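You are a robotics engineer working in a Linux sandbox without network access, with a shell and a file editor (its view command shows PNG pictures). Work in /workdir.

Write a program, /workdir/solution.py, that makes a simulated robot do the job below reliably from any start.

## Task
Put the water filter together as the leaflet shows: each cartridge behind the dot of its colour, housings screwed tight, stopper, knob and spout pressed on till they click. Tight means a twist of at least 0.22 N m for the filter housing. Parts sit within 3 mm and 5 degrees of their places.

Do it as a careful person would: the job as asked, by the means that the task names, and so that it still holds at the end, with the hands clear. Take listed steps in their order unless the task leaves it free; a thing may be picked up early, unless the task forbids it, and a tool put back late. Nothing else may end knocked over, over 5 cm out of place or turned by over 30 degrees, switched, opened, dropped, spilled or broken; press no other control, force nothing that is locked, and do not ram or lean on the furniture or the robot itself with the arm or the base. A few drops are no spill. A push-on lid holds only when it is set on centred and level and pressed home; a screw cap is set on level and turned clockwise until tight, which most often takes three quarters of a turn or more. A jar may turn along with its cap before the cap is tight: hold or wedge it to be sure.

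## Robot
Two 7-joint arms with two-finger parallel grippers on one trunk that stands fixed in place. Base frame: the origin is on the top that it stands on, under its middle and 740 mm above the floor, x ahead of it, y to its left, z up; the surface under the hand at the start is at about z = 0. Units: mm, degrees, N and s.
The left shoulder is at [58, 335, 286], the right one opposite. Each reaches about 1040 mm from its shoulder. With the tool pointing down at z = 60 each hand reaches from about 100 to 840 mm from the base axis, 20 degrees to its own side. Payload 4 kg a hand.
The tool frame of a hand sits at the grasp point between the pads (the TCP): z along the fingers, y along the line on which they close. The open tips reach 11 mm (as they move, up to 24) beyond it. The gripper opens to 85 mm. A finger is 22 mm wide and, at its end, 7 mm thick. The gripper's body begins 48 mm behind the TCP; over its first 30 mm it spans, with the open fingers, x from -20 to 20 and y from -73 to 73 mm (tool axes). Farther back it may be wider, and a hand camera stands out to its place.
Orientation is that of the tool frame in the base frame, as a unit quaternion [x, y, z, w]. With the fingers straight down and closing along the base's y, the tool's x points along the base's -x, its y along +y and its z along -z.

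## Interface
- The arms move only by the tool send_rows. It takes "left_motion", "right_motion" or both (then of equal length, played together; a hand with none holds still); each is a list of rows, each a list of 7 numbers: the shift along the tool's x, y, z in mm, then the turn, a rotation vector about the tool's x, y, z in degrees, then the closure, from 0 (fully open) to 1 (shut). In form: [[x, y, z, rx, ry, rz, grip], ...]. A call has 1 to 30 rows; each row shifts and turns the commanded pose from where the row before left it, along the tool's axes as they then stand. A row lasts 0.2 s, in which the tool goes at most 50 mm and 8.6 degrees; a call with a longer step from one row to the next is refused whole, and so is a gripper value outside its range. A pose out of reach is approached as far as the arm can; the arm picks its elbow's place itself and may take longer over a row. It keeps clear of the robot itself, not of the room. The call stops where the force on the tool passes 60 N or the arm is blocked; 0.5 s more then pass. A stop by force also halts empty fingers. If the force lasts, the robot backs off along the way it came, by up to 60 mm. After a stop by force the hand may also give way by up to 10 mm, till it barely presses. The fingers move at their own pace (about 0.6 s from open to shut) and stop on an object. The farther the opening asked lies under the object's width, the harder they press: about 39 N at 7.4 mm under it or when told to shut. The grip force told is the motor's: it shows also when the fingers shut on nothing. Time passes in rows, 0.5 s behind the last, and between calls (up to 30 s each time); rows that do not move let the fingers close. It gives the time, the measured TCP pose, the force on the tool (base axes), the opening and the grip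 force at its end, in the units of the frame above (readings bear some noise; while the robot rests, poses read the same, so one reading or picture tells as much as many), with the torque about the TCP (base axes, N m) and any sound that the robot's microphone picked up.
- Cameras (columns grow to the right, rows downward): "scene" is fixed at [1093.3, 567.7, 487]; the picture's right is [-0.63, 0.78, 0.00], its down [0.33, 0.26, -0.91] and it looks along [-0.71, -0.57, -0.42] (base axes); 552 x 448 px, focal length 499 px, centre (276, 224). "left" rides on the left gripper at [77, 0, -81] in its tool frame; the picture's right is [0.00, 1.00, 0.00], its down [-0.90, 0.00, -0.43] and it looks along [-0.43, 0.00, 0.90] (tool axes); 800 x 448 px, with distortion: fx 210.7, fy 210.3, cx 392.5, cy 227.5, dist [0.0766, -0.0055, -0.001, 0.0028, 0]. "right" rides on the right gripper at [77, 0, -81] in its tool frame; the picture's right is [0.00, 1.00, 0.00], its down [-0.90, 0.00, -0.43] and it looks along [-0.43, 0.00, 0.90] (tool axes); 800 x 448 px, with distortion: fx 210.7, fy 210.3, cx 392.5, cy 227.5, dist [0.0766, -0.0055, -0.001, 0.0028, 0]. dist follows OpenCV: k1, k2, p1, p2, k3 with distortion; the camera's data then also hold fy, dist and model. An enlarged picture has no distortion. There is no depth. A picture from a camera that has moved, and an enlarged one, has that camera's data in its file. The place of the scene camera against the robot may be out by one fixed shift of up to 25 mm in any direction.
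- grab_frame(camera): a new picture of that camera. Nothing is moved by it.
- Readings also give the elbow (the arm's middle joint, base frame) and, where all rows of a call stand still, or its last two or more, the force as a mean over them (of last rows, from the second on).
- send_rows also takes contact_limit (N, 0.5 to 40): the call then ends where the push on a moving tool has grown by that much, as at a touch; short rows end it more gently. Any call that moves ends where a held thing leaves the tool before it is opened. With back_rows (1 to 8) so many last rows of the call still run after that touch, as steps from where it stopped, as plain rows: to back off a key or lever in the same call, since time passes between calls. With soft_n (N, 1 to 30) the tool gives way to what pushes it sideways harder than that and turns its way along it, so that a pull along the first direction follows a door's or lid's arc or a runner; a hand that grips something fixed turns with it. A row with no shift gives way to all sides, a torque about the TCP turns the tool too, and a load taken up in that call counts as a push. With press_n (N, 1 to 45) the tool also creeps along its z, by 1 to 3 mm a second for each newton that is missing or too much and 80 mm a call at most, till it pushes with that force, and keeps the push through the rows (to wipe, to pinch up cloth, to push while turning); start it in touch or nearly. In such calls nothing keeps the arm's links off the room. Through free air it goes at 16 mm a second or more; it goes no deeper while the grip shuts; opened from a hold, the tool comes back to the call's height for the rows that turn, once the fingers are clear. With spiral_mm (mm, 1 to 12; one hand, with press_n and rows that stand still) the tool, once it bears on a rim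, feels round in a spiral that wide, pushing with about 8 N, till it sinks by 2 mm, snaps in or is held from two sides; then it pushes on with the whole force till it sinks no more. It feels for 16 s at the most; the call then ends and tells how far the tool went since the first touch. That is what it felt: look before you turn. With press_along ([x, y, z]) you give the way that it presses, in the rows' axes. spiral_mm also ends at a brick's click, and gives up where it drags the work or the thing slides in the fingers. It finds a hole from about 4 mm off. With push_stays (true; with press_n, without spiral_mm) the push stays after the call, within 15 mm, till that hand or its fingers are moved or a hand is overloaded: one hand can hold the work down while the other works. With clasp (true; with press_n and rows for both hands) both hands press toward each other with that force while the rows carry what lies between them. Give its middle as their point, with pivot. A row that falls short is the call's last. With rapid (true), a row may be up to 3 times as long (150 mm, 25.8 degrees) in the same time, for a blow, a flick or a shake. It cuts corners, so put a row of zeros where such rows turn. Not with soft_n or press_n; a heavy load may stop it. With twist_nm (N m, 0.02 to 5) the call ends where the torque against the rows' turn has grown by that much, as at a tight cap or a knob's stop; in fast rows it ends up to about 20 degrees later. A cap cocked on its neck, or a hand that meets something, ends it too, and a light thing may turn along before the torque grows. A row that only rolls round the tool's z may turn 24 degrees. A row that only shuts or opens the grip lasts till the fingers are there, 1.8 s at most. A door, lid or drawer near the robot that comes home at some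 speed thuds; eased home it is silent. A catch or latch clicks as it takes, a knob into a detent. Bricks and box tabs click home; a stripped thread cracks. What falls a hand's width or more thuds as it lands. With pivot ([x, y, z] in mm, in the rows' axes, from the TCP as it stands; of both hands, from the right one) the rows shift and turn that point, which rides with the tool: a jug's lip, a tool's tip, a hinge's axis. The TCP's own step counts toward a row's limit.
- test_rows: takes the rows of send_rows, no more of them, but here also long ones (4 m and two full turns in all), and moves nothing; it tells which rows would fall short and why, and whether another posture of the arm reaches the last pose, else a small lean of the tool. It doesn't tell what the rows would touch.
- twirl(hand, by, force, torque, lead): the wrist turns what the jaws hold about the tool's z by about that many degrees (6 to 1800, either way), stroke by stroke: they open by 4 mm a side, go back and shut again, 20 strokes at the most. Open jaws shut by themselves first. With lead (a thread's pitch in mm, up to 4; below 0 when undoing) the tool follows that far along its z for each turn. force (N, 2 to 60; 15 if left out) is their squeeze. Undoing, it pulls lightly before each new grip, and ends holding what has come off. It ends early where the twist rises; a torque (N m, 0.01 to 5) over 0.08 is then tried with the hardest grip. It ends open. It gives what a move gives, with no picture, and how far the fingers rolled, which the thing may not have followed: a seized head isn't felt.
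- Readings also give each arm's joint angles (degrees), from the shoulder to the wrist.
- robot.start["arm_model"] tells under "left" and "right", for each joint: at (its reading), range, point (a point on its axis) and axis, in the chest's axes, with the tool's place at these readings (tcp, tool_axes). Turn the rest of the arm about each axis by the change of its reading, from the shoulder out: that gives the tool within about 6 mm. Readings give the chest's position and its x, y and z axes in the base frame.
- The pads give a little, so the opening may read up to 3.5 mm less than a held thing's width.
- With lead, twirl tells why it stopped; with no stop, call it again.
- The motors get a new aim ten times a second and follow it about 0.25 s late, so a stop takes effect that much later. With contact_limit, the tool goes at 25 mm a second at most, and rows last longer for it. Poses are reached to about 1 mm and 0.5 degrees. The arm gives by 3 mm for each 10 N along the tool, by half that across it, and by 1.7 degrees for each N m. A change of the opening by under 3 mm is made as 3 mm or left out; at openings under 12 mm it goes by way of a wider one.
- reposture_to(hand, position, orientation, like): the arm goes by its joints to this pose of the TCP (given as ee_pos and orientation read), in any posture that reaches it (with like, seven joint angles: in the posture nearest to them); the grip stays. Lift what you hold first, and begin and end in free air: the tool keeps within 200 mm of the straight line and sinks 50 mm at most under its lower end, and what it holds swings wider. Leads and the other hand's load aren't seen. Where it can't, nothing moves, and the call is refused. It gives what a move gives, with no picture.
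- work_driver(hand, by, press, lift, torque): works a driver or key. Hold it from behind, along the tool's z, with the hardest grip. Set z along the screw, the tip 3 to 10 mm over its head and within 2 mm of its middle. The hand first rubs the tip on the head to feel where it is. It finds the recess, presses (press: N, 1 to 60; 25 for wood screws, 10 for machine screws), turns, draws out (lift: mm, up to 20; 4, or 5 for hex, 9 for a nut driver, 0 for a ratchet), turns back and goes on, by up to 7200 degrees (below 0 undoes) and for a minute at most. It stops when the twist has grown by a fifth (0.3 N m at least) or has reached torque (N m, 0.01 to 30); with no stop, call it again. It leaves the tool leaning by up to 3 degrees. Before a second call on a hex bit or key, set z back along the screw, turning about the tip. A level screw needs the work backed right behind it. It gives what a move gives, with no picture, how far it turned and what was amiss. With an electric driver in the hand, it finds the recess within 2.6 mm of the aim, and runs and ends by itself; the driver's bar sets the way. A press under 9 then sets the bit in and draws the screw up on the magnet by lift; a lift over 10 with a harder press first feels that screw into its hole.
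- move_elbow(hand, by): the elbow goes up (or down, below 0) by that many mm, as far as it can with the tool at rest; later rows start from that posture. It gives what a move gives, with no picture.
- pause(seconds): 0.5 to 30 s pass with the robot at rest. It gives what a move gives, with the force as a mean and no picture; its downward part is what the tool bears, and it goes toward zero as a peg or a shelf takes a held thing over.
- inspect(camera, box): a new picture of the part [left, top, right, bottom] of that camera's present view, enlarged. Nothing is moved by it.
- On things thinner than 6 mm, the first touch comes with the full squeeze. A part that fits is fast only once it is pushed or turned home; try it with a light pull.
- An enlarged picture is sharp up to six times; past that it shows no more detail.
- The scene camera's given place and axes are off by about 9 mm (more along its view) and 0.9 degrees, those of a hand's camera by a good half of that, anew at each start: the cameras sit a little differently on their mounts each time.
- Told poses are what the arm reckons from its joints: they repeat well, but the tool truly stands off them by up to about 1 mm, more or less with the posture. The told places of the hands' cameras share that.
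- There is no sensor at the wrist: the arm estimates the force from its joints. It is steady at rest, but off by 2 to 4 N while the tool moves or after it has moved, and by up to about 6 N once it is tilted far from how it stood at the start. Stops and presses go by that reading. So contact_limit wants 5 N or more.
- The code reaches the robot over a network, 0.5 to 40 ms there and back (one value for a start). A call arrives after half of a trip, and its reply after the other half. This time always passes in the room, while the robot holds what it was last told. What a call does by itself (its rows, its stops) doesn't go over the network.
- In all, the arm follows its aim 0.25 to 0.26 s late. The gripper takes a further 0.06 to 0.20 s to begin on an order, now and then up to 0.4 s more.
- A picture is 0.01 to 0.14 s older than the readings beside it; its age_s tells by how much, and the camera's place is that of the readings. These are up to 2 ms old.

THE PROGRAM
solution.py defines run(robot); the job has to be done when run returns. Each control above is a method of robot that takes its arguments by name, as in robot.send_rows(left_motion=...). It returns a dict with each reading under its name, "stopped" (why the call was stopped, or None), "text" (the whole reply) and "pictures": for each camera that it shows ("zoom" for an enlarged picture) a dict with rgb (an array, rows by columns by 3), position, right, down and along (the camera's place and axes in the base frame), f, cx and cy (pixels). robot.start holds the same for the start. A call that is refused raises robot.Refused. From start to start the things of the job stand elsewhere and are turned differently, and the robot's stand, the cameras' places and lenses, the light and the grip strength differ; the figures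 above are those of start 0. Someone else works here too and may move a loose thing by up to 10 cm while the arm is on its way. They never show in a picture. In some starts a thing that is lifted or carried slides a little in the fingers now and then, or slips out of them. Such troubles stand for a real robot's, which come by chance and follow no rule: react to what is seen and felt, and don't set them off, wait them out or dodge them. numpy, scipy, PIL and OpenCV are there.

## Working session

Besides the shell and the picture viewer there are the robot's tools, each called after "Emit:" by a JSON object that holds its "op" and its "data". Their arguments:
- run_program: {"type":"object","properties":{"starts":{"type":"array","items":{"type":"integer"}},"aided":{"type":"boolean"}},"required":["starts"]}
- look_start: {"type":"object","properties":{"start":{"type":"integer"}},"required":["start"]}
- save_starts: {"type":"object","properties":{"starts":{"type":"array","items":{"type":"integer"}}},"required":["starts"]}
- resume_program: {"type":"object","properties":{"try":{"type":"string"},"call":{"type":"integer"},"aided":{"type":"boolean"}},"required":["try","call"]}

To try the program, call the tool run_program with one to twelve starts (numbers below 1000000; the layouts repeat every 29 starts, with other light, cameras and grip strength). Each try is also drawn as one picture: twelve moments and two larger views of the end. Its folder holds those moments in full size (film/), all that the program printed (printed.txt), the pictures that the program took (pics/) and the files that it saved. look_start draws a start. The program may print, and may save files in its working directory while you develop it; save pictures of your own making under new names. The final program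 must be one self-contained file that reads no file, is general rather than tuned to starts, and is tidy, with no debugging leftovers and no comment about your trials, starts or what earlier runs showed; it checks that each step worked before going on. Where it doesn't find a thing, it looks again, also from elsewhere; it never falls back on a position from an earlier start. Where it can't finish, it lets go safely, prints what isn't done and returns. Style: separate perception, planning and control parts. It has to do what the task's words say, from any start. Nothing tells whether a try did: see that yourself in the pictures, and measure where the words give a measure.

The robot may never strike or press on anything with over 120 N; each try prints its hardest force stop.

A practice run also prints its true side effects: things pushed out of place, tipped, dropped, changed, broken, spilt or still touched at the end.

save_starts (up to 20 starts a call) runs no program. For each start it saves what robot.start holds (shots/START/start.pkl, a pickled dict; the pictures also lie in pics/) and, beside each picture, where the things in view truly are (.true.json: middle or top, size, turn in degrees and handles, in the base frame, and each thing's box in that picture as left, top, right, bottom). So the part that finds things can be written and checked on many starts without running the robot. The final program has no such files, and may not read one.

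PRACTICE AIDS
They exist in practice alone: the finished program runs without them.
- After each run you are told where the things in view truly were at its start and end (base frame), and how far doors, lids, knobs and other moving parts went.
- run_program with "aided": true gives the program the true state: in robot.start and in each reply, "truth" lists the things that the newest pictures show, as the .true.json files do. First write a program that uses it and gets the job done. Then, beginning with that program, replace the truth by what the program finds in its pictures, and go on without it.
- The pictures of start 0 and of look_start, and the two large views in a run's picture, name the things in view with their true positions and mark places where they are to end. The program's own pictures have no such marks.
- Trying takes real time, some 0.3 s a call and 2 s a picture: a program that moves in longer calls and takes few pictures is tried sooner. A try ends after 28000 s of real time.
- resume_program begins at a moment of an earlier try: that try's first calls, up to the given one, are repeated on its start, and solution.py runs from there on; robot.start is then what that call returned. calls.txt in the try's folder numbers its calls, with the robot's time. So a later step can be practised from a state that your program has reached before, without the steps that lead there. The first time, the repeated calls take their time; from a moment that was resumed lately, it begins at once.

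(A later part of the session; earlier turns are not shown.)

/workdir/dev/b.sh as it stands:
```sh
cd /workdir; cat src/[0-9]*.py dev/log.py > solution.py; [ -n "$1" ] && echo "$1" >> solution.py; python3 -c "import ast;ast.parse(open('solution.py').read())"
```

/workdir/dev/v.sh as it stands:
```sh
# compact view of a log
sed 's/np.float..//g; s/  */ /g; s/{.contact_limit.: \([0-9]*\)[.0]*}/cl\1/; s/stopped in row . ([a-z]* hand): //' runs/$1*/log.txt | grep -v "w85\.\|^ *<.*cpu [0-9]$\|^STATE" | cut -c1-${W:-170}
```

```bash
cd /workdir && sh dev/v.sh 028 | grep -v "w84\|repo" | tail -n +9 | head -50
```

```text
 IDENT ring q0.80 [437.7 -38.9 42.3] err[0.7 0.1 1.3] tilt 21/21
> advance ring behind the orange dot
 > nudge ring
 #13 362s send l [429.9, -87.7, 220.0] F[0.1, 1.1, 0.8] w0.0 
 #15 375s send l [444.9, 3.6, 67.6] F[0.7, 0.4, 0.7] w0.0 cl8 
 #16 377s send l [445.0, 2.0, 56.1] F[0.7, -0.3, 0.6] w0.0 cl8 
 #17 379s send l [441.8, -12.8, 56.4] F[-0.6, 2.5, 0.6] w0.0 cl8 
 #18 380s send l [442.2, -10.8, 56.1] F[-0.6, -0.4, -0.4] w0.0 
PRINT ring behind the orange dot: the ring had to be pushed
> put_away
 > back_off
 #19 384s send l [442.4, -10.5, 127.1] F[0.4, 0.4, 1.3] w0.0 cl20 
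> advance ring behind the orange dot
 > seek ring
 guesses ring [[(0.78, [435.0, -52.0, 33.0], 1), (0.74, [435.0, -52.0, 33.0], 1), (0.74, [435.0, -52.0, 32.0], 0), (0.73, [435.0, -52.0, 32.0], 0)], [(0.23, [587.0, -63.0
 truth [([435.0, -51.0, 32.0], 0), ([616.0, -50.0, 32.0], 0), ([525.0, -49.0, 32.0], 0)]
 fit005 ring v2 q0.77 d[ 0.1 0.4 -0.3] r[ 0. -0. -0.] err[ 0.1 -0.3 0.5] tilt 1/0
 fit006 ring v2 q0.77 d[ 0.1 0.2 -0.5] r[ 0. 0. -0.] err[ 0.1 -0.3 0.2] tilt 1/0
 fit007 ring v2 q0.77 d[ 0. 0.5 -0. ] r[ 0. 0. -0.] err[ 0.2 -0.3 0.2] tilt 0/0
 fit008 ring v2 q0.77 d[ 0. 0.4 -0.1] r[ 0. -0. 0.] err[ 0.2 -0.3 0.1] tilt 0/0
 fit009 ring v2 q0.77 d[ 0.1 -0.7 -0.3] r[-2.9 0. -0.6] err[ 0.2 -0.3 0.1] tilt 1/0
 IDENT ring q0.77 [435.2 -51.3 32.1] err[ 0.2 -0.3 0.1] tilt 0/0
> advance ring behind the orange dot
> put_away
 > back_off
PRINT open: []
```

```bash
cd /workdir && sh dev/b.sh && wc -l src/*.py && ls runs | tail -20 && ls bak
```

```text
   164 src/00_head.py
    57 src/10_models.py
    74 src/11_kinds.py
   107 src/12_kin.py
   182 src/20_views.py
   100 src/21_base.py
   154 src/22_fit.py
   221 src/23_scene.py
   159 src/31_world.py
   278 src/32_grips.py
   120 src/40_control.py
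   193 src/41_looking.py
   266 src/42_handling.py
   185 src/50_job.py
  2260 total
019_start88
019_start90
019_start91
019_start92
019_start98
019_start99
020_start100
020_start103
020_start109
020_start88
020_start91
020_start98
020_start99
021_start88
023_start88
024_start88
025_start88
026_start91
027_start91
028_start91
src_01
src_02
src_03
src_04
```

```bash
cd /workdir && cat src/50_job.py
```

```text
# ======================================================================
# The job
# ======================================================================

ATTEMPTS = 14
ARM_CHANGE, SETBACK = 9.0, 12.0     # what a plan costs more with the other arm, and with a grip that has failed
FASTENED = (KNOB, STOPPER, HOUSING, SPOUT)


class Assembler(Fitter):
    """Fills the base's seats in the leaflet's order."""

    def __init__(self, robot):
        super().__init__(robot)
        self.steps, self.setbacks, self.trying = [], Counter(), None

    def plan(self, thing, options, goals):
        def surcharge(hand, grip):
            return ARM_CHANGE * (hand != self.hand) + SETBACK * self.setbacks[thing, hand, grip]

        planners = {hand: self.planner(hand, thing) for hand in (self.hand, other_hand(self.hand))}
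        return plan_transfer(planners, surcharge, self.scene.thing_solids(thing), thing, options, goals)

    def plan_mounting(self, thing, seat):
        """A transfer to the seat; a housing is taken by its knob, the spout from above or else by its collar."""
        options = GRIPS[thing.kind]
        if thing.kind is SPOUT:
            by_collar = [grip for grip in options if grip.width > 15]
            return (self.plan(thing, [grip for grip in options if grip.upright], [[seat.loose]])
                    or not seat.holds(thing) and self.plan(thing, by_collar, [[seat.loose], spins(seat.loose)]))
        return self.plan(thing, [grip for grip in options if grip.width < 40], [spins(seat.loose)])

    def plan_regrip(self, thing):
        """A transfer to a spare spot, from where a thing can be taken in a better way."""
        kind = thing.kind
        spots = spare_spots(self.scene, thing, thing.middle * [1, 1, 0])
        standing_there = [spins(Pose(spot)) for spot in spots if kind not in (STOPPER, SPOUT)]
        lying_there = [[Pose(spot) @ pose for pose in laid_flat(kind)] for spot in spots if kind is not RING]
        return (standing_there and self.plan(thing, GRIPS[kind], standing_there)
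                or lying_there and self.plan(thing, GRIPS[kind], lying_there))

    def advance(self, seat):
        """Takes a step toward filling a seat: finds a lost part, tightens one, brings one, or lays one handier."""
        things = [thing for thing in self.scene.of_kind(seat.kind) if not thing.mounted]
        for thing in things:
            if not thing.pose:
                self.seek(thing, self.last_seen.get(thing, self.scene.base.p))
                return self.audit()
        things.sort(key=lambda thing: np.linalg.norm(thing.middle - seat.home.apply(thing.kind.middle))
                    + 1000 * (abs(thing.pose.z[2]) < 0.9 and thing.kind is not RING))
        if seat.kind is HOUSING and seat.holds(things[0]):
            return self.tighten(things[0], seat)
        if seat.kind not in FASTENED and seat.holds(things[0]):
            return seat.fill(things[0])
        off_centre = (seat.home.p - things[0].middle) * [1, 1, 0]
        if seat.kind is RING and np.linalg.norm(off_centre) < 19:
            return self.nudge(things[0], [off_centre + unit(off_centre)])
        for thing in things:
            plan = self.plan_mounting(thing, seat)
            if plan:
                return self.mount(thing, seat, *plan)
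        for thing in things:
            plan = self.plan_regrip(thing)
            if plan:
                return self.regrip(thing, *plan)
        return self.nudge(things[0], roomier_shifts(self.scene.solids(things[0])[1:], things[0]))

    def seize(self, thing, hand, pick):
        self.trying = thing, hand, pick.grip
        self.use(hand)
        self.take(thing, pick)

    def regrip(self, thing, hand, pick, targets):
        self.seize(thing, hand, pick)
        if not self.lift(pick):
            self.let_go(thing.pose, pick.approach)
            raise Trouble(f"the {thing.kind.name} is caught on something")
        self.set_down(targets)

    def mount(self, thing, seat, hand, pick, targets):
        """Brings a thing to its seat and fastens it, unless that takes another grip."""
        kind, seated = thing.kind, seat.holds(thing)
        self.seize(thing, hand, pick)
        if not self.lift(pick):
            self.let_go(thing.pose, pick.approach)
            if not seated:
                raise Trouble(f"the {kind.name} is caught on something")
            return self.approve(thing, seat, True)
        placement, clicks = self.carry(targets), self.rig.clicks
        self.lower(placement, seat.mouth.p[2] - seat.loose.p[2], 8 if kind is RING else 3.2)
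        fast = self.rig.clicks > clicks
        if kind in (HOUSING, SPOUT) and not pick.grip.upright:
            return self.let_go(placement.target, placement.retreat)
        if kind is HOUSING:
            fast = self.screw_tight()
        elif kind is SPOUT:
            fast = fast or self.press_home()
        self.let_go(placement.target, placement.retreat)
        if kind in (KNOB, STOPPER):
            fast = fast or self.press_from_above(thing, seat)
        return self.approve(thing, seat, fast)

    def tighten(self, thing, seat):
        """Grips a housing that stands on its seat from above and screws it down."""
        plan = self.plan(thing, [grip for grip in GRIPS[HOUSING] if grip.upright], None)
        if not plan:
            raise Trouble("no way to turn the housing")
        hand, pick, _ = plan
        self.seize(thing, hand, pick)
        fast = self.screw_tight()
        self.let_go(thing.pose, pick.approach)
        self.approve(thing, seat, fast)

    def approve(self, thing, seat, fast):
        """Counts a seat as filled if the part is seen in its place and, where it has to be, is fast."""
        if not self.sits_home(thing, seat, PRESENT if thing.kind in FASTENED else GOOD):
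            self.lose(thing, seat.home.p, "does not sit in its place")
        if not fast and thing.kind in FASTENED:
            raise Trouble(f"the {thing.kind.name} is not fast yet")
        seat.fill(thing)

    def audit(self):
        """Checks that the rings and cartridges, which are not fastened, still sit where nothing covers them yet."""
        seats = [seat for step, covers in zip(self.steps[1:3], self.steps[2:4]) for seat, cover in zip(step, covers)
                 if seat.part and not cover.part]
        if seats and self.go_look(self.viewpoints(self.hand, self.scene.base.apply([-25, 15, DECK]), 330)):
            view = self.rig.wide_view(self.hand)
            for seat in seats:
                if self.scene.in_sight(view, seat.part) and not self.sits_home(seat.part, seat, PRESENT):
                    print(f"The {seat.name} has left its place.")
                    self.last_seen[seat.part] = seat.home.p
                    seat.part.pose, seat.part.mounted, seat.part = None, False, None

    def open_seats(self):
        """The empty seats of the first step that has any."""
        return next(filter(None, ([seat for seat in step if not seat.part] for step in self.steps)), [])

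    def next_seat(self):
        """An open seat on which a loose part waits, else the one that has been tried least."""
        def taken(seat):
            return any(thing.pose and seat.holds(thing) for thing in self.scene.of_kind(seat.kind))

        return min(self.open_seats(), key=lambda seat: seat.attempts - 3 * taken(seat))

    def assemble(self):
        dots = self.get_to_know()
        self.steps = leaflet_steps(self.scene.base, dots)
        self.fill_seats()

    def fill_seats(self):
        while self.open_seats():
            step, seat, self.trying = self.open_seats(), self.next_seat(), None
            if seat.attempts >= ATTEMPTS:
                raise Trouble(f"gave up on the {seat.name}")
            seat.attempts += 1
            try:
                self.advance(seat)
            except Trouble as trouble:
                print(f"{seat.name}: {trouble}")
                self.setbacks[self.trying] += 1
                self.put_away()
            if all(other.part for other in step):
                self.audit()

    def leave(self):
        """Lets go of everything and takes the hands clear."""
        if self.hand:
            self.put_away()
            self.park()


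def run(robot):
    assembler = Assembler(robot)
    for stage in (assembler.assemble, assembler.leave):
        try:
            stage()
        except Exception as trouble:
            print("Stopped:", trouble)
    undone = [seat.name for step in assembler.steps for seat in step if not seat.part]
    if not assembler.steps:
        print("Not done: nothing is mounted.")
    else:
        print("Not done: " + ", ".join(undone) + "." if undone else "The filter is put together.")
```

```bash
cd /workdir && sh dev/b.sh && cat dev/b.sh && cat dev/log.py && cp -r src bak/src_05
```

```text
cd /workdir; cat src/[0-9]*.py dev/log.py > solution.py; [ -n "$1" ] && echo "$1" >> solution.py; python3 -c "import ast;ast.parse(open('solution.py').read())"

# ---- development logging (never part of the final file) ----
import time as _time, pickle as _pickle, traceback as _tb, builtins as _bi
np.set_printoptions(precision=1,suppress=True,linewidth=200)
_LOG=open('log.txt','w');_T0=_time.process_time();_ST={'n':0,'pic':0,'truth':[],'depth':0,'fit':0}
def log(*a): _bi.print(*a,file=_LOG,flush=True)
def print(*a): log('PRINT',*a);_bi.print(*[str(x)[:150] for x in a])
_NAMES={'tap knob':KNOB,'drain stopper':STOPPER,'sealing ring':RING,'filter housing':HOUSING,'filter spout':SPOUT,'small block':BLOCK,'ribbed board':BOARD,'filter leaflet':LEAFLET,**{c+' cartridge':k for c,k in CARTRIDGES.items()}}
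class _Spy:
    def __init__(s,robot): s._r=robot;s.start=robot.start;s.Refused=robot.Refused
    def __getattr__(s,name):
        def call(**a):
            _ST['n']+=1
            try: r=getattr(s._r,name)(**a)
            except s.Refused as e: log('   REFUSED',name,str(e)[:200]);raise
            if name in('inspect','grab_frame'):
                _ST['truth']=r.get('truth',[]);return r
            _ST['r']={k:v for k,v in r.items() if k.startswith(('left_','right_'))}
            h=a.get('hand') or ('left' if 'left_motion' in a else 'right')
            extra={k[:70]:v for k,v in r.items() if k not in('pictures','text','truth','time','stopped') and not k.startswith(('left_','right_','chest','stopped in','stops so')) and 'joints allow' not in k}
            opts={k:v for k,v in a.items() if k not in('hand','left_motion','right_motion','position','orientation','like','press_along')}
            log(f"    #{_ST['n']} {r['time']:.0f}s {name[:4]} {h[0]} {r[h+'_ee_pos']} F{r[h+'_contact_force']} w{r[h+'_gripper_width']}",opts or '',(r['stopped'] or '').replace('the force on the tool changed by as much as was asked','TOUCH').split('; the commanded')[0][:200],str(extra)[:300] if extra else '',
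                np.round(a['like']).astype(int).tolist() if 'like' in a else '',('dq %.0f'%np.abs(np.array(r[h+'_joint angles'])-a['like']).max()) if 'like' in a and np.abs(np.array(r[h+'_joint angles'])-a['like']).max()>4 else '')
            return r
        return call
def keep(name,view,**more):
    png=cv2.imencode('.png',view.rgb[...,::-1].clip(0,255).astype(np.uint8))[1];mask=cv2.imencode('.png',(view.free>.5).astype(np.uint8))[1]
    _pickle.dump(dict(png=png,mask=mask,pose=(view.pose.p,view.pose.R),focal=view.focal,centre=view.centre,dist=view.dist,readings=_ST.get('r'),**more),open(name+'.pkl','wb'))
def _centre(kind,pose):
    if kind is LEAFLET: return pose.apply([0,96.5,133])
    h=kind.hull;return pose.apply((h.min(0)+h.max(0))/2)
def _err(kind,pose):
    T=[t for t in _ST['truth'] if _NAMES.get(t['name']) is kind]
    if not T: return ''
    t=min(T,key=lambda t:np.linalg.norm(_centre(kind,pose)-t['centre']))
    return f"err{_centre(kind,pose)-t['centre']} tilt {angle_between(pose.z,EZ):.0f}/{t['tilt']}"+(f" yaw {heading(pose.R[:,0]):.0f}/{t['yaw']}" if kind is SPOUT else '')
_fit=fit_closely
def fit_closely(kind,views,prior,spread,axes,hiders=()):
    pose,q=_fit(kind,views,prior,spread,axes,hiders)
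    if True:
        _ST['fit']+=1;n=f"fit{_ST['fit']:03d}"
        log(f"   {n} {kind.name} v{len(views)} q{q:.2f} d{(pose.apply(kind.middle)-prior.apply(kind.middle))@axes} r{rotvec(pose.R@prior.R.T)@axes}",_err(kind,pose))
        keep(n,views[-1],kind=kind.name,prior=(prior.p,prior.R),result=(pose.p,pose.R),spread=spread,axes=axes,q=q,truth=_ST['truth'])
    return pose,q
def _trace(cls,name,show=lambda r:''):
    f=getattr(cls,name)
    def g(s,*a,**k):
        t=_time.process_time();log(' '*_ST['depth']+'>',name,*[x.name if isinstance(x,(Seat,Kind)) else x.kind.name if isinstance(x,Thing) else x for x in a if isinstance(x,(Seat,Thing,str,Kind))]);_ST['depth']+=1
        try: r=f(s,*a,**k)
        finally: _ST['depth']-=1
        if show(r) or _time.process_time()-t>4: log(' '*_ST['depth']+'<',name,show(r),'cpu %.0f'%(_time.process_time()-t))
        return r
    setattr(cls,name,g)
def _showplan(r):
    if not r: return 'none'
    h,p,t=r;return f"{h} cost {p.cost:.0f} gripcost {p.grip.cost:.0f} z{p.grip.pose.z.round(2).tolist()} open {p.grip.opening} in{p.approach} lift{p.lift} q{p.posture.round()} to {t and t[0].p}"
for _n in('advance','tighten','regrip','take','carry','lower','let_go','put_away','seek','audit','screw_tight','calibrate','look_everywhere','back_off'): _trace(Assembler,_n)
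for _n in('sits_home','press_from_above','press_home','lift','get_to_know'): _trace(Assembler,_n,str)
_trace(Assembler,'plan',_showplan)
_find=Scene.find
def _find2(s,kind,views,area,least=LIKELY):
    t=_time.process_time();miss=[x for x in s.of_kind(kind) if not x.pose];r=_find(s,kind,views,area,least)
    if miss: log('   find',kind.name,[(round(float(x.quality),2),_centre(kind,x.pose).round().tolist(),round(angle_between(x.pose.z,EZ))) if x.pose else None for x in miss],'cpu %.0f'%(_time.process_time()-t))
    if miss and s.views is not views:
        _ST['pic']+=1
        for i,v in enumerate(views): keep(f"seek{_ST['pic']}_{i}",v,kind=kind.name,area=area,truth=_ST['truth'],things=[(x.kind.name,(x.pose.p,x.pose.R) if x.pose and x not in miss else None) for x in s.things])
    return r
Scene.find=_find2
_gtk=Assembler.get_to_know
def _gtk2(s):
    r=_gtk(s);b=s.scene.base
    log('base',b.p,heading(b.R[:,0]),{h:c.errors.round(2).tolist() for h,c in s.rig.calibrations.items()})
    for i,v in enumerate(s.scene.views): keep(f'wide{i}',v)
    _pickle.dump(dict(base=(b.p,b.R),things=[(x.kind.name,(x.pose.p,x.pose.R) if x.pose else None) for x in s.scene.things],joints=s.rig.joints(),hand=s.hand,start={k:v for k,v in s.rig.robot.start.items() if k!='pictures'}),open('world.pkl','wb'))
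    if SURVEY_ONLY: raise Trouble('survey only')
    return r
Assembler.get_to_know=_gtk2
_adj=adjust
def adjust(*a):
    r=_adj(*a);log('   marks',r[2],r[0].p);return r
_run=run
def run(robot):
    try: _run(_Spy(robot))
    except Exception as e: log(_tb.format_exc());_bi.print('CRASH',repr(e)[:200])
    finally: log('END cpu %.0f'%(_time.process_time()-_T0))
SURVEY_ONLY=False
# state dumps at each step, and resuming from them
_KS=list(dict.fromkeys(KIT));_GS=[g for k in GRIPS.values() for g in k]
def _dump(s):
    th=s.scene.things;P=lambda p:p and (p.p,p.R)
    _pickle.dump(dict(things=[(P(t.pose),t.mounted) for t in th],seats=[(x.name,x.part and th.index(x.part),x.attempts) for st in s.steps for x in st],base=P(s.scene.base),hand=s.hand,closure=s.rig.closure,
        cal={h:(c.errors,c.gains) for h,c in s.rig.calibrations.items()},last={th.index(t):p for t,p in s.last_seen.items()},start=_ST.setdefault('start',None) or _ST.update(start=dict(s.rig.robot.start)) or _ST['start'] if not _ST.get('dumped') else None),open(f"state{_ST['n']}.pkl",'wb'));_ST['dumped']=1
_adv=Assembler.advance
def _adv2(s,seat): log('STATE',_ST['n']);_dump(s);return _adv(s,seat)
Assembler.advance=_adv2
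def _loadv(f):
    d=_pickle.load(open(f,'rb'));return View(cv2.imdecode(d['png'],1)[...,::-1].astype(np.float32),Pose(*d['pose']),d['focal'],d['centre'],d['dist'],cv2.imdecode(d['mask'],0).astype(np.float32))
def restore(robot,run_dir,call=None):
    import glob,os,re
    d='/workdir/runs/'+run_dir;now=robot.start;spy=_Spy(robot);W=_pickle.load(open(d+'/world.pkl','rb'))
    S=[_pickle.load(open(f,'rb')) for f in glob.glob(d+'/state*.pkl')]
    spy.start=next((x['start'] for x in S if x['start']),None) or {**_pickle.load(open(f"/workdir/shots/{d.split('start')[1]}/start.pkl",'rb')),**W['start']}
    A=Assembler(spy);A.rig.state={**spy.start,**now};A.scene=sc=Scene(Pose(*W['base']));sc.views=[_loadv(f) for f in glob.glob(d+'/wide*.pkl')]
    if call is None:
        for t,(n,p) in zip(sc.things,W['things']): t.pose=p and Pose(*p)
        for h,e in eval(re.search(r'\nbase .*?(\{.*\})',open(d+'/log.txt').read()).group(1)).items(): A.rig.calibrations[h].errors=np.array(e)
        A.steps=leaflet_steps(sc.base,list(CARTRIDGES));A.rig.closure={h:1-A.rig.width(h)/85 for h in HANDS};return A
    s=_pickle.load(open(f'{d}/state{call}.pkl','rb'));A.hand=s['hand'];A.rig.closure=s['closure'];_ST['n']=call
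    for t,(p,m) in zip(sc.things,s['things']): t.pose,t.mounted=p and Pose(*p),m
    for h,(e,g) in s['cal'].items(): A.rig.calibrations[h].errors,A.rig.calibrations[h].gains=e,g
    A.steps=leaflet_steps(sc.base,[n.split()[0] for n,_,_ in s['seats'][5:8]]);A.last_seen={sc.things[i]:p for i,p in s['last'].items()}
    for x,(n,p,a) in zip(sum(A.steps,[]),s['seats']): x.part,x.attempts=p and sc.things[p],max(a-1,0)
    return A
def go_on(run_dir,call,until=None):
    """run the job on from a dumped state; stop once the named seat is filled"""
    def run(robot):
        try:
            A=restore(robot,run_dir,call)
            if until: A.steps=A.steps[:1+next(i for i,st in enumerate(A.steps) if any(until in x.name for x in st))];A.audit=lambda:None
            for stage in (A.fill_seats,A.leave):
                try: stage()
                except Trouble as t: print('Stopped:',t)
            print('open:',[x.name for x in A.open_seats()])
        except Exception as e: log(_tb.format_exc());_bi.print('CRASH',repr(e)[:200])
        finally: log('END cpu %.0f'%(_time.process_time()-_T0))
    return run
for _n in('straddle','nudge'): _trace(Assembler,_n)
_guesses=Scene.guesses
def _guesses2(s,kind,views,area):
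    t=_time.process_time();r=_guesses(s,kind,views,area);_ST['pic']+=1
    log('   guesses',kind.name,[[(round(float(x.quality),2),_centre(kind,x.pose).round().tolist(),round(angle_between(x.pose.z,EZ))) for x in p[:4]] for p in r[:3]],'cpu %.0f'%(_time.process_time()-t))
    log('   truth',[(t['centre'],t['tilt']) for t in _ST['truth'] if _NAMES.get(t['name']) is kind])
    for i,v in enumerate(views): keep(f"seek{_ST['pic']}_{i}",v,kind=kind.name,area=area,truth=_ST['truth'],things=[(x.kind.name,(x.pose.p,x.pose.R) if x.pose else None) for x in s.things])
    return r
Scene.guesses=_guesses2
_idf=identify
def identify(rivals,views,solids):
    r=_idf(rivals,views,solids);log('   IDENT',r.kind.name,'q%.2f'%r.quality,_centre(r.kind,r.pose),_err(r.kind,r.pose));keep(f"ident{_ST['fit']:03d}",views[0]);return r
def go_lost(run_dir,mounted,near,until):
    """runs without state dumps: the first `mounted` seats are filled, one part of the next is lost near a point"""
    def run(robot):
        try:
            A=restore(robot,run_dir);A.hand='left';seats=sum(A.steps,[]);free=lambda k:[t for t in A.scene.of_kind(k) if not t.mounted]
            for x in seats[:mounted]: x.fill(free(x.kind)[0])
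            t=free(seats[mounted].kind)[0];t.pose=None;A.last_seen[t]=np.array(near,float)
            A.steps=A.steps[:1+next(i for i,st in enumerate(A.steps) if any(until in x.name for x in st))];A.audit=lambda:None
            for stage in (A.fill_seats,A.leave):
                try: stage()
                except Trouble as t: print('Stopped:',t)
            print('open:',[x.name for x in A.open_seats()])
        except Exception as e: log(_tb.format_exc());_bi.print('CRASH',repr(e)[:200])
    return run
```

```bash
cd /workdir && cat src/42_handling.py src/40_control.py
```

```text
# ======================================================================
# Control: picking, placing and fastening
# ======================================================================

TOUCH = 8.0                             # N, ends a guarded move
PRESS_FORCES = (18, 24, 30, 37, 45)     # N, tried in turn till a part clicks
TIGHT = 0.45                            # N m, twice what a housing needs
THREAD_PITCH = 3.0


@dataclass
class Hold:
    """A thing in the hand: its pose in the tool frame, and where it was taken from."""
    thing: Thing
    grip: Grip
    pose: Pose
    source: Pose


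class Fitter(Scout):
    """Handles the parts."""

    def __init__(self, robot):
        super().__init__(robot)
        self.hold, self.last_seen = None, {}

    def move(self, target, stride=30.0, **options):
        stopped = self.rig.line(self.hand, target, stride, **options)
        self.check_hold()
        if stopped and "contact_limit" not in options:
            raise Trouble(stopped)
        return stopped

    def lose(self, thing, point, why):
        thing.pose, thing.examined, self.last_seen[thing] = None, False, point
        raise Trouble(f"the {thing.kind.name} {why}")

    def check_hold(self):
        hold = self.hold
        if hold and self.rig.width(self.hand) < max(hold.grip.width - 8, 3):
            self.hold = None
            self.lose(hold.thing, self.tool.p, "slipped out of the fingers")

    def back_off(self):
        """Takes the empty hand into free air, and well up where a lost part may be near it."""
        tool, spheres, planner = self.tool, hand_spheres(self.rig.width(self.hand)), self.planner()
        unsure = tool.p[2] < 210 and not all(thing.pose for thing in self.last_seen)
        if unsure or planner.hand_clearance([tool], spheres)[0] < FREE_AIR:
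            way = planner.way_out(tool, spheres, [-tool.z, EZ], 70 if unsure else 30)
            self.move(tool.shifted(way[0] if way else -70 * tool.z), 5, contact_limit=20)

    def reach_for(self, thing, pick):
        """Brings the open fingers about a thing, looking from afar and from near."""
        rig, hand, grip = self.rig, self.hand, pick.grip
        thing.pose = pick.source
        rig.set_opening(hand, grip.opening)
        self.travel(pick.posture)
        rig.rest(hand)
        if self.scene.review([rig.wide_view(hand)], thing):
            raise Trouble("something has been moved")
        views = [self.confirm(thing, [], 7)]
        aim = thing.pose @ grip.pose
        self.move(aim.shifted(pick.approach))
        for back in (24, 8, 0):
            if self.move(aim.backed(back), 4, contact_limit=TOUCH) and self.tool.gap(aim)[0] > 2.5:
                self.lose(thing, thing.middle, "was met by the fingers too early")
        self.confirm(thing, views, 4)
        aim = thing.pose @ grip.pose
        if self.tool.gap(aim)[0] > 1.5:
            self.move(aim, 2, contact_limit=TOUCH)

    def confirm(self, thing, views, tolerance):
        """Takes a close look at a thing that is about to be gripped, and returns that view."""
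        before = thing.middle
        view = self.study(thing, views)
        if view is None:
            self.lose(thing, before, "is not where it was")
        if np.linalg.norm(thing.middle - before) > tolerance:
            raise Trouble(f"the {thing.kind.name} is a little off where it was")
        return view

    def straddle(self, ring, grip):
        """Brings the fingertips well down about a ring's thin wall, edging it over a gap if there is one near."""
        shove = plan_shove(self.planner(without=ring), ring.pose, grip)
        self.move((ring.pose @ grip.pose).backed(-1.6), 1.5)
        self.rig.set_opening(self.hand, RING_OPENING)
        if shove is not None and shove.any():
            ring.pose = ring.pose.shifted(shove)
            self.move(self.tool.shifted(shove), 2)
        self.move((ring.pose @ grip.pose).backed(-RING_SINK), 1, contact_limit=6)

    def take(self, thing, pick):
        rig, hand, grip = self.rig, self.hand, pick.grip
        self.reach_for(thing, pick)
        if thing.kind is RING:
            self.straddle(thing, grip)
        rig.set_opening(hand, 0)
        rig.rest(hand)
        if abs(rig.width(hand) - grip.width + 0.5) > 3.5:
            rig.set_opening(hand, grip.opening)
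            self.lose(thing, thing.middle, "is not between the fingers as it should be")
        residual = (self.tool.inv() @ thing.pose @ grip.pose).p * [1, 0, 1]
        self.hold = Hold(thing, grip, grip.pose.inv().shifted(residual), thing.pose)

    def lift(self, pick):
        """Lifts the held thing clear; tells whether it came, which a part that is fast does not."""
        start = self.tool
        if self.move(start.shifted(unit(pick.lift) * 14), 1.5, contact_limit=TOUCH):
            self.move(start)
            return False
        self.move(start.shifted(pick.lift), 20)
        return True

    def study_hold(self, freely):
        """Measures how the held thing lies in the hand: whether it has slid down or, `freely`, in any way."""
        hold, tool, kind = self.hold, self.tool, self.hold.thing.kind
        prior, across = tool @ hold.pose, tool.R[:, 1]
        view = self.rig.close_view(self.hand, prior.apply(kind.hull), 16)
        axes = np.c_[unit(np.cross(across, prior.z)), across, prior.z]
        if kind is RING:
            spreads = [[1.0, 1.0, 0.15, 0.2, 0.2, 0], [2.0, 2.0, 1.0, 3.0, 5.0, 0]]
        else:
            spreads = [[0.12, 0.12, slide, 0.08, 0.08, 0.08] for slide in (1.5, 6)] + [[2.5, 0.3, 4, 0.4, 3, 0.5]]
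        best, least = prior, PRESENT
        for spread in spreads if freely else spreads[:-1]:
            pose, quality = fit_closely(kind, [view], prior, spread, axes)
            if quality > least:
                best, least = pose, quality + 0.05
        hold.pose = tool.inv() @ best

    def carry(self, targets):
        """Brings the held thing over the easiest of the targets."""
        hold, kind = self.hold, self.hold.thing.kind
        planner = self.planner(without=hold.thing)
        placement = plan_placement(planner, self.scene.thing_solids(hold.thing), kind, hold.grip, targets, planner.now)
        if placement is None:
            raise Trouble(f"no way to set the {kind.name} down there")
        try:
            self.travel(placement.posture, laden(kind, hold.pose, hold.grip.width), hold.thing)
        finally:
            self.check_hold()
        self.move((placement.target @ hold.pose.inv()).shifted(placement.hover))
        return placement

    def lower(self, placement, first_touch, tolerance):
        """Lowers the held thing till it bears on something, feeling for the opening if it stops on a rim.

        `first_touch` tells how far above its target it may first meet anything, `tolerance` how far it may stay.
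        """
        hold, kind, rig = self.hold, self.hold.thing.kind, self.rig
        for attempt in range(3):
            self.study_hold(freely=attempt > 0)
            aim = placement.target @ hold.pose.inv()

            def height():
                return self.tool.p[2] - aim.p[2]

            self.move(aim.shifted(placement.hover))
            stages = [first_touch + 20, first_touch + 6] + ([18, 8] if first_touch > 30 else [])
            stages += [max(0, -hold.pose.local(EZ * fingertip(0))[2]) if kind is RING else -5]
            for stage in stages:
                if self.move(aim.raised(min(stage, placement.hover[2])), 2 if stage is stages[-1] else 5,
                             contact_limit=TOUCH):
                    break
            if first_touch > 5 and 1.5 < height() < 20:
                rig.push(self.hand, 10, soft_n=3)
            if first_touch > 5 and tolerance < height() < 20:
                rig.push(self.hand, 10, spiral_mm=5)
            self.check_hold()
            if height() < tolerance:
                return
            self.move(self.tool.raised(placement.hover[2] - height()), 15)
        raise Trouble(f"the {kind.name} does not go down into its place")

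    def let_go(self, pose, retreat):
        """Releases the held thing, which is at a pose, and draws back."""
        hold, self.hold = self.hold, None
        hold.thing.pose = pose
        if self.rig.width(self.hand) < hold.grip.width + 6:
            self.rig.set_opening(self.hand, hold.grip.width + 9)
        start = self.tool
        self.move(start.shifted(unit(retreat) * 12), 4)
        self.move(start.shifted(retreat), 20)

    def set_down(self, targets):
        placement = self.carry(targets)
        self.lower(placement, 0, 8 if abs(placement.target.z[2]) > 0.9 else 30)
        self.let_go(placement.target, placement.retreat)

    def nudge(self, thing, shifts):
        """Pushes a thing that cannot be gripped where it lies by one of the shifts; it then has to be looked for."""
        plans = ((hand, plan_push(self.planner(hand, thing), thing, shifts)) for hand in (self.hand, other_hand(self.hand)))
        hand, plan = next(((hand, plan) for hand, plan in plans if plan), (None, None))
        if not plan:
            self.lose(thing, thing.middle, "can be neither gripped nor pushed")
        posture, start, stroke = plan
        self.use(hand)
        self.rig.set_opening(hand, 0)
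        self.travel(posture)
        if not (self.move(start.raised(12), 5, contact_limit=TOUCH) or self.move(start, 2, contact_limit=TOUCH)):
            self.move(start.shifted(stroke), 2, contact_limit=TOUCH)
            self.move(self.tool.shifted(-3 * unit(stroke)), 2)
        self.lose(thing, thing.middle + stroke, "had to be pushed")

    def press_home(self):
        """Pushes down ever harder; tells whether something clicked."""
        before = self.rig.clicks
        for force in PRESS_FORCES:
            self.rig.push(self.hand, force, soft_n=3)
            if self.rig.clicks > before:
                return True
        return False

    def press_from_above(self, thing, seat):
        """Presses a loose part home with the shut fingertips; tells whether it clicked."""
        top = seat.loose.apply(EZ * (thing.kind.hull[:, 2].max() + fingertip(0)))
        planner = self.planner(without=thing)
        tools = [Pose(top, R) for R in [tool_down(yaw) for yaw in range(0, 360, 15)]]
        options = [(planner.posture([tool.raised(50), tool]), tool) for tool, room
                   in zip(tools, planner.hand_clearance(tools, hand_spheres(0))) if room > 8]
        options = [(*found, tool) for found, tool in options if found]
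        if not options:
            raise Trouble(f"no way to press on the {thing.kind.name}")
        _, posture, tool = min(options, key=lambda option: option[0])
        self.rig.set_opening(self.hand, 0)
        self.travel(posture)
        self.move(tool.raised(10), 20)
        before = self.rig.clicks
        self.move(tool.raised(-4), 2, contact_limit=TOUCH)
        clicked = self.rig.clicks > before or self.press_home()
        self.move(tool.raised(70), 15)
        self.rig.set_opening(self.hand, FULL_OPENING)
        return clicked

    def screw_tight(self):
        """Turns the held housing till the twist is high enough; tells whether it got there."""
        rig, hand = self.rig, self.hand
        for by in (1000, 400):
            stopped = rig.twirl(hand, by=by, force=40, torque=TIGHT, lead=THREAD_PITCH)
            if stopped:
                break
        roll = rig.joints()[hand][6]
        rig.roll(hand, (roll.clip(-140, 140) - roll) * rig.arms[hand].signs[6])
        return "torque" in str(stopped)

    def put_away(self):
        """Sets whatever the hand holds down safely and takes the hand into free air."""
        if self.hold:
            hold, scene = self.hold, self.scene
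            way = self.planner(without=hold.thing).way_out(
                self.tool, laden(hold.thing.kind, hold.pose, hold.grip.width), [EZ], 0)
            self.move(self.tool.shifted(way[0] if way else EZ * 100), 3, contact_limit=15)
            spots = [Pose(spot) @ resting(hold.thing.kind, hold.source.R) for spot in spare_spots(scene, hold.thing, self.tool.p)]
            for targets in [[hold.source]] + [[pose.turned(turn(EZ, yaw), pose.p) for yaw in range(0, 360, 30)]
                                              for pose in spots]:
                try:
                    if self.hold:
                        self.set_down(targets)
                except Trouble as trouble:
                    print("Could not put it there:", trouble)
        if self.hold:
            self.move(self.tool.raised(-self.tool.p[2]), 3, contact_limit=TOUCH)
            self.let_go(self.tool @ self.hold.pose, -70 * self.tool.z)
        self.back_off()


# ======================================================================
# Control: the robot's arms, grippers and cameras
# ======================================================================

class Trouble(Exception):
    """A step did not go as planned."""


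class Rig:
    """Thin layer over the robot's calls that keeps its latest readings."""

    def __init__(self, robot):
        self.robot, self.state, self.clicks = robot, robot.start, 0
        chest = Pose(self.state["chest position"], np.array(self.state["chest axes"]).T)
        self.arms = {hand: Arm(self.state["arm_model"][hand], chest) for hand in HANDS}
        self.closure = {hand: 0.0 for hand in HANDS}
        self.calibrations = {hand: Calibration(self.arms[hand]) for hand in HANDS}
        shots = {hand: self.shot(hand, self.state["pictures"][hand]) for hand in HANDS}
        self.lenses = {hand: self.calibrations[hand].view(shots[hand]) for hand in HANDS}
        self.mounts = {hand: shots[hand].tool.inv() @ shots[hand].camera for hand in HANDS}

    def call(self, name, **arguments):
        """Makes a call that moves; tells why it stopped, if it did."""
        try:
            self.state = getattr(self.robot, name)(**arguments)
        except self.robot.Refused as refusal:
            raise Trouble(f"the robot refused {name}: {refusal}") from refusal
        self.clicks += any(sound in str(self.state.get("heard")) for sound in ("snap", "click"))
        return self.state["stopped"]

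    def told_pose(self, hand):
        return Pose(self.state[hand + "_ee_pos"], Rotation.from_quat(self.state[hand + "_orientation"]).as_matrix())

    def pose(self, hand):
        return self.calibrations[hand].correction(self.joints()[hand]) @ self.told_pose(hand)

    def joints(self):
        return {hand: np.array(self.state[hand + "_joint angles"], float) for hand in HANDS}

    def width(self, hand):
        return float(np.clip(self.state[hand + "_gripper_width"], 0, FULL_OPENING))

    def rows(self, hand, steps, **options):
        """Plays steps of six numbers in the tool frame, keeping the grip."""
        rows = [[*map(float, step), self.closure[hand]] for step in steps]
        for first in range(0, len(rows), 30):
            if self.call("send_rows", **{hand + "_motion": rows[first:first + 30]}, **options):
                return self.state["stopped"]
        return None

    def line(self, hand, target, stride=30.0, **options):
        """Straight move of the tool, at most `stride` mm a row."""
        start = self.pose(hand)
        distance, angle = start.gap(target)
        count = int(max(1, np.ceil(distance / stride), np.ceil(angle / 6)))
        poses = [start.toward(target, i / count) for i in range(count + 1)]
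        steps = [a.inv() @ b for a, b in zip(poses, poses[1:])]
        return self.rows(hand, [[*step.p, *rotvec(step.R)] for step in steps], **options)

    def roll(self, hand, degrees):
        count = int(np.ceil(abs(degrees) / 20))
        return self.rows(hand, [[0, 0, 0, 0, 0, degrees / count]] * count) if count else None

    def rest(self, hand, count=1, **options):
        return self.rows(hand, [np.zeros(6)] * count, **options)

    def push(self, hand, force, **options):
        """Presses straight down with a force."""
        return self.rest(hand, 3, press_n=force, press_along=(-self.pose(hand).R[2]).tolist(), **options)

    def set_opening(self, hand, opening):
        self.closure[hand] = float(np.clip(1 - opening / FULL_OPENING, 0, 1))
        return self.rest(hand)

    def twirl(self, hand, **arguments):
        stopped = self.call("twirl", hand=hand, **arguments)
        self.closure[hand] = 1 - self.width(hand) / FULL_OPENING
        return stopped

    def swing(self, hand, goal):
        """Move by the joints to a posture, in pieces that the robot plays without detours."""
        arm, now = self.arms[hand], self.joints()[hand]
        path = arm.forward(np.linspace(now, goal, 11))[2]
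        bows = np.linalg.norm(path - np.linspace(path[0], path[-1], 11), axis=1).max()
        if bows < 120 and path[:, 2].min() > path[[0, -1], 2].min() - 30:
            pose = arm.pose(goal)
            try:
                return self.call("reposture_to", hand=hand, position=pose.p.tolist(),
                                 orientation=Rotation.from_matrix(pose.R).as_quat().tolist(), like=goal.tolist())
            except Trouble:
                if np.abs(goal - now).max() < 12:
                    raise
        return self.swing(hand, (now + goal) / 2) or self.swing(hand, goal)

    def camera(self, hand, tool):
        return tool @ self.mounts[hand] @ self.calibrations[hand].offset

    def shot(self, hand, picture):
        return Shot(picture, hand, self.told_pose(hand), self.joints()[hand], self.width(hand))

    def wide_shot(self, hand):
        return self.shot(hand, self.robot.grab_frame(camera=hand)["pictures"][hand])

    def close_shot(self, hand, points, margin):
        """Enlarged picture that holds the points and a margin about them."""
        lens, around = self.lenses[hand], points[:, None] + margin * np.vstack([np.eye(3), -np.eye(3)])
        pixels = lens.project(around.reshape(-1, 3), self.camera(hand, self.pose(hand)))
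        low, high = np.maximum(pixels.min(0), 0), np.minimum(pixels.max(0), lens.size)
        if (high - low).min() < 12:
            return self.wide_shot(hand)
        box = [int(v) for v in (*low, *high)]
        return self.shot(hand, self.robot.inspect(camera=hand, box=box)["pictures"]["zoom"])

    def wide_view(self, hand):
        return self.calibrations[hand].view(self.wide_shot(hand))

    def close_view(self, hand, points, margin=12.0):
        return self.calibrations[hand].view(self.close_shot(hand, points, margin))
```

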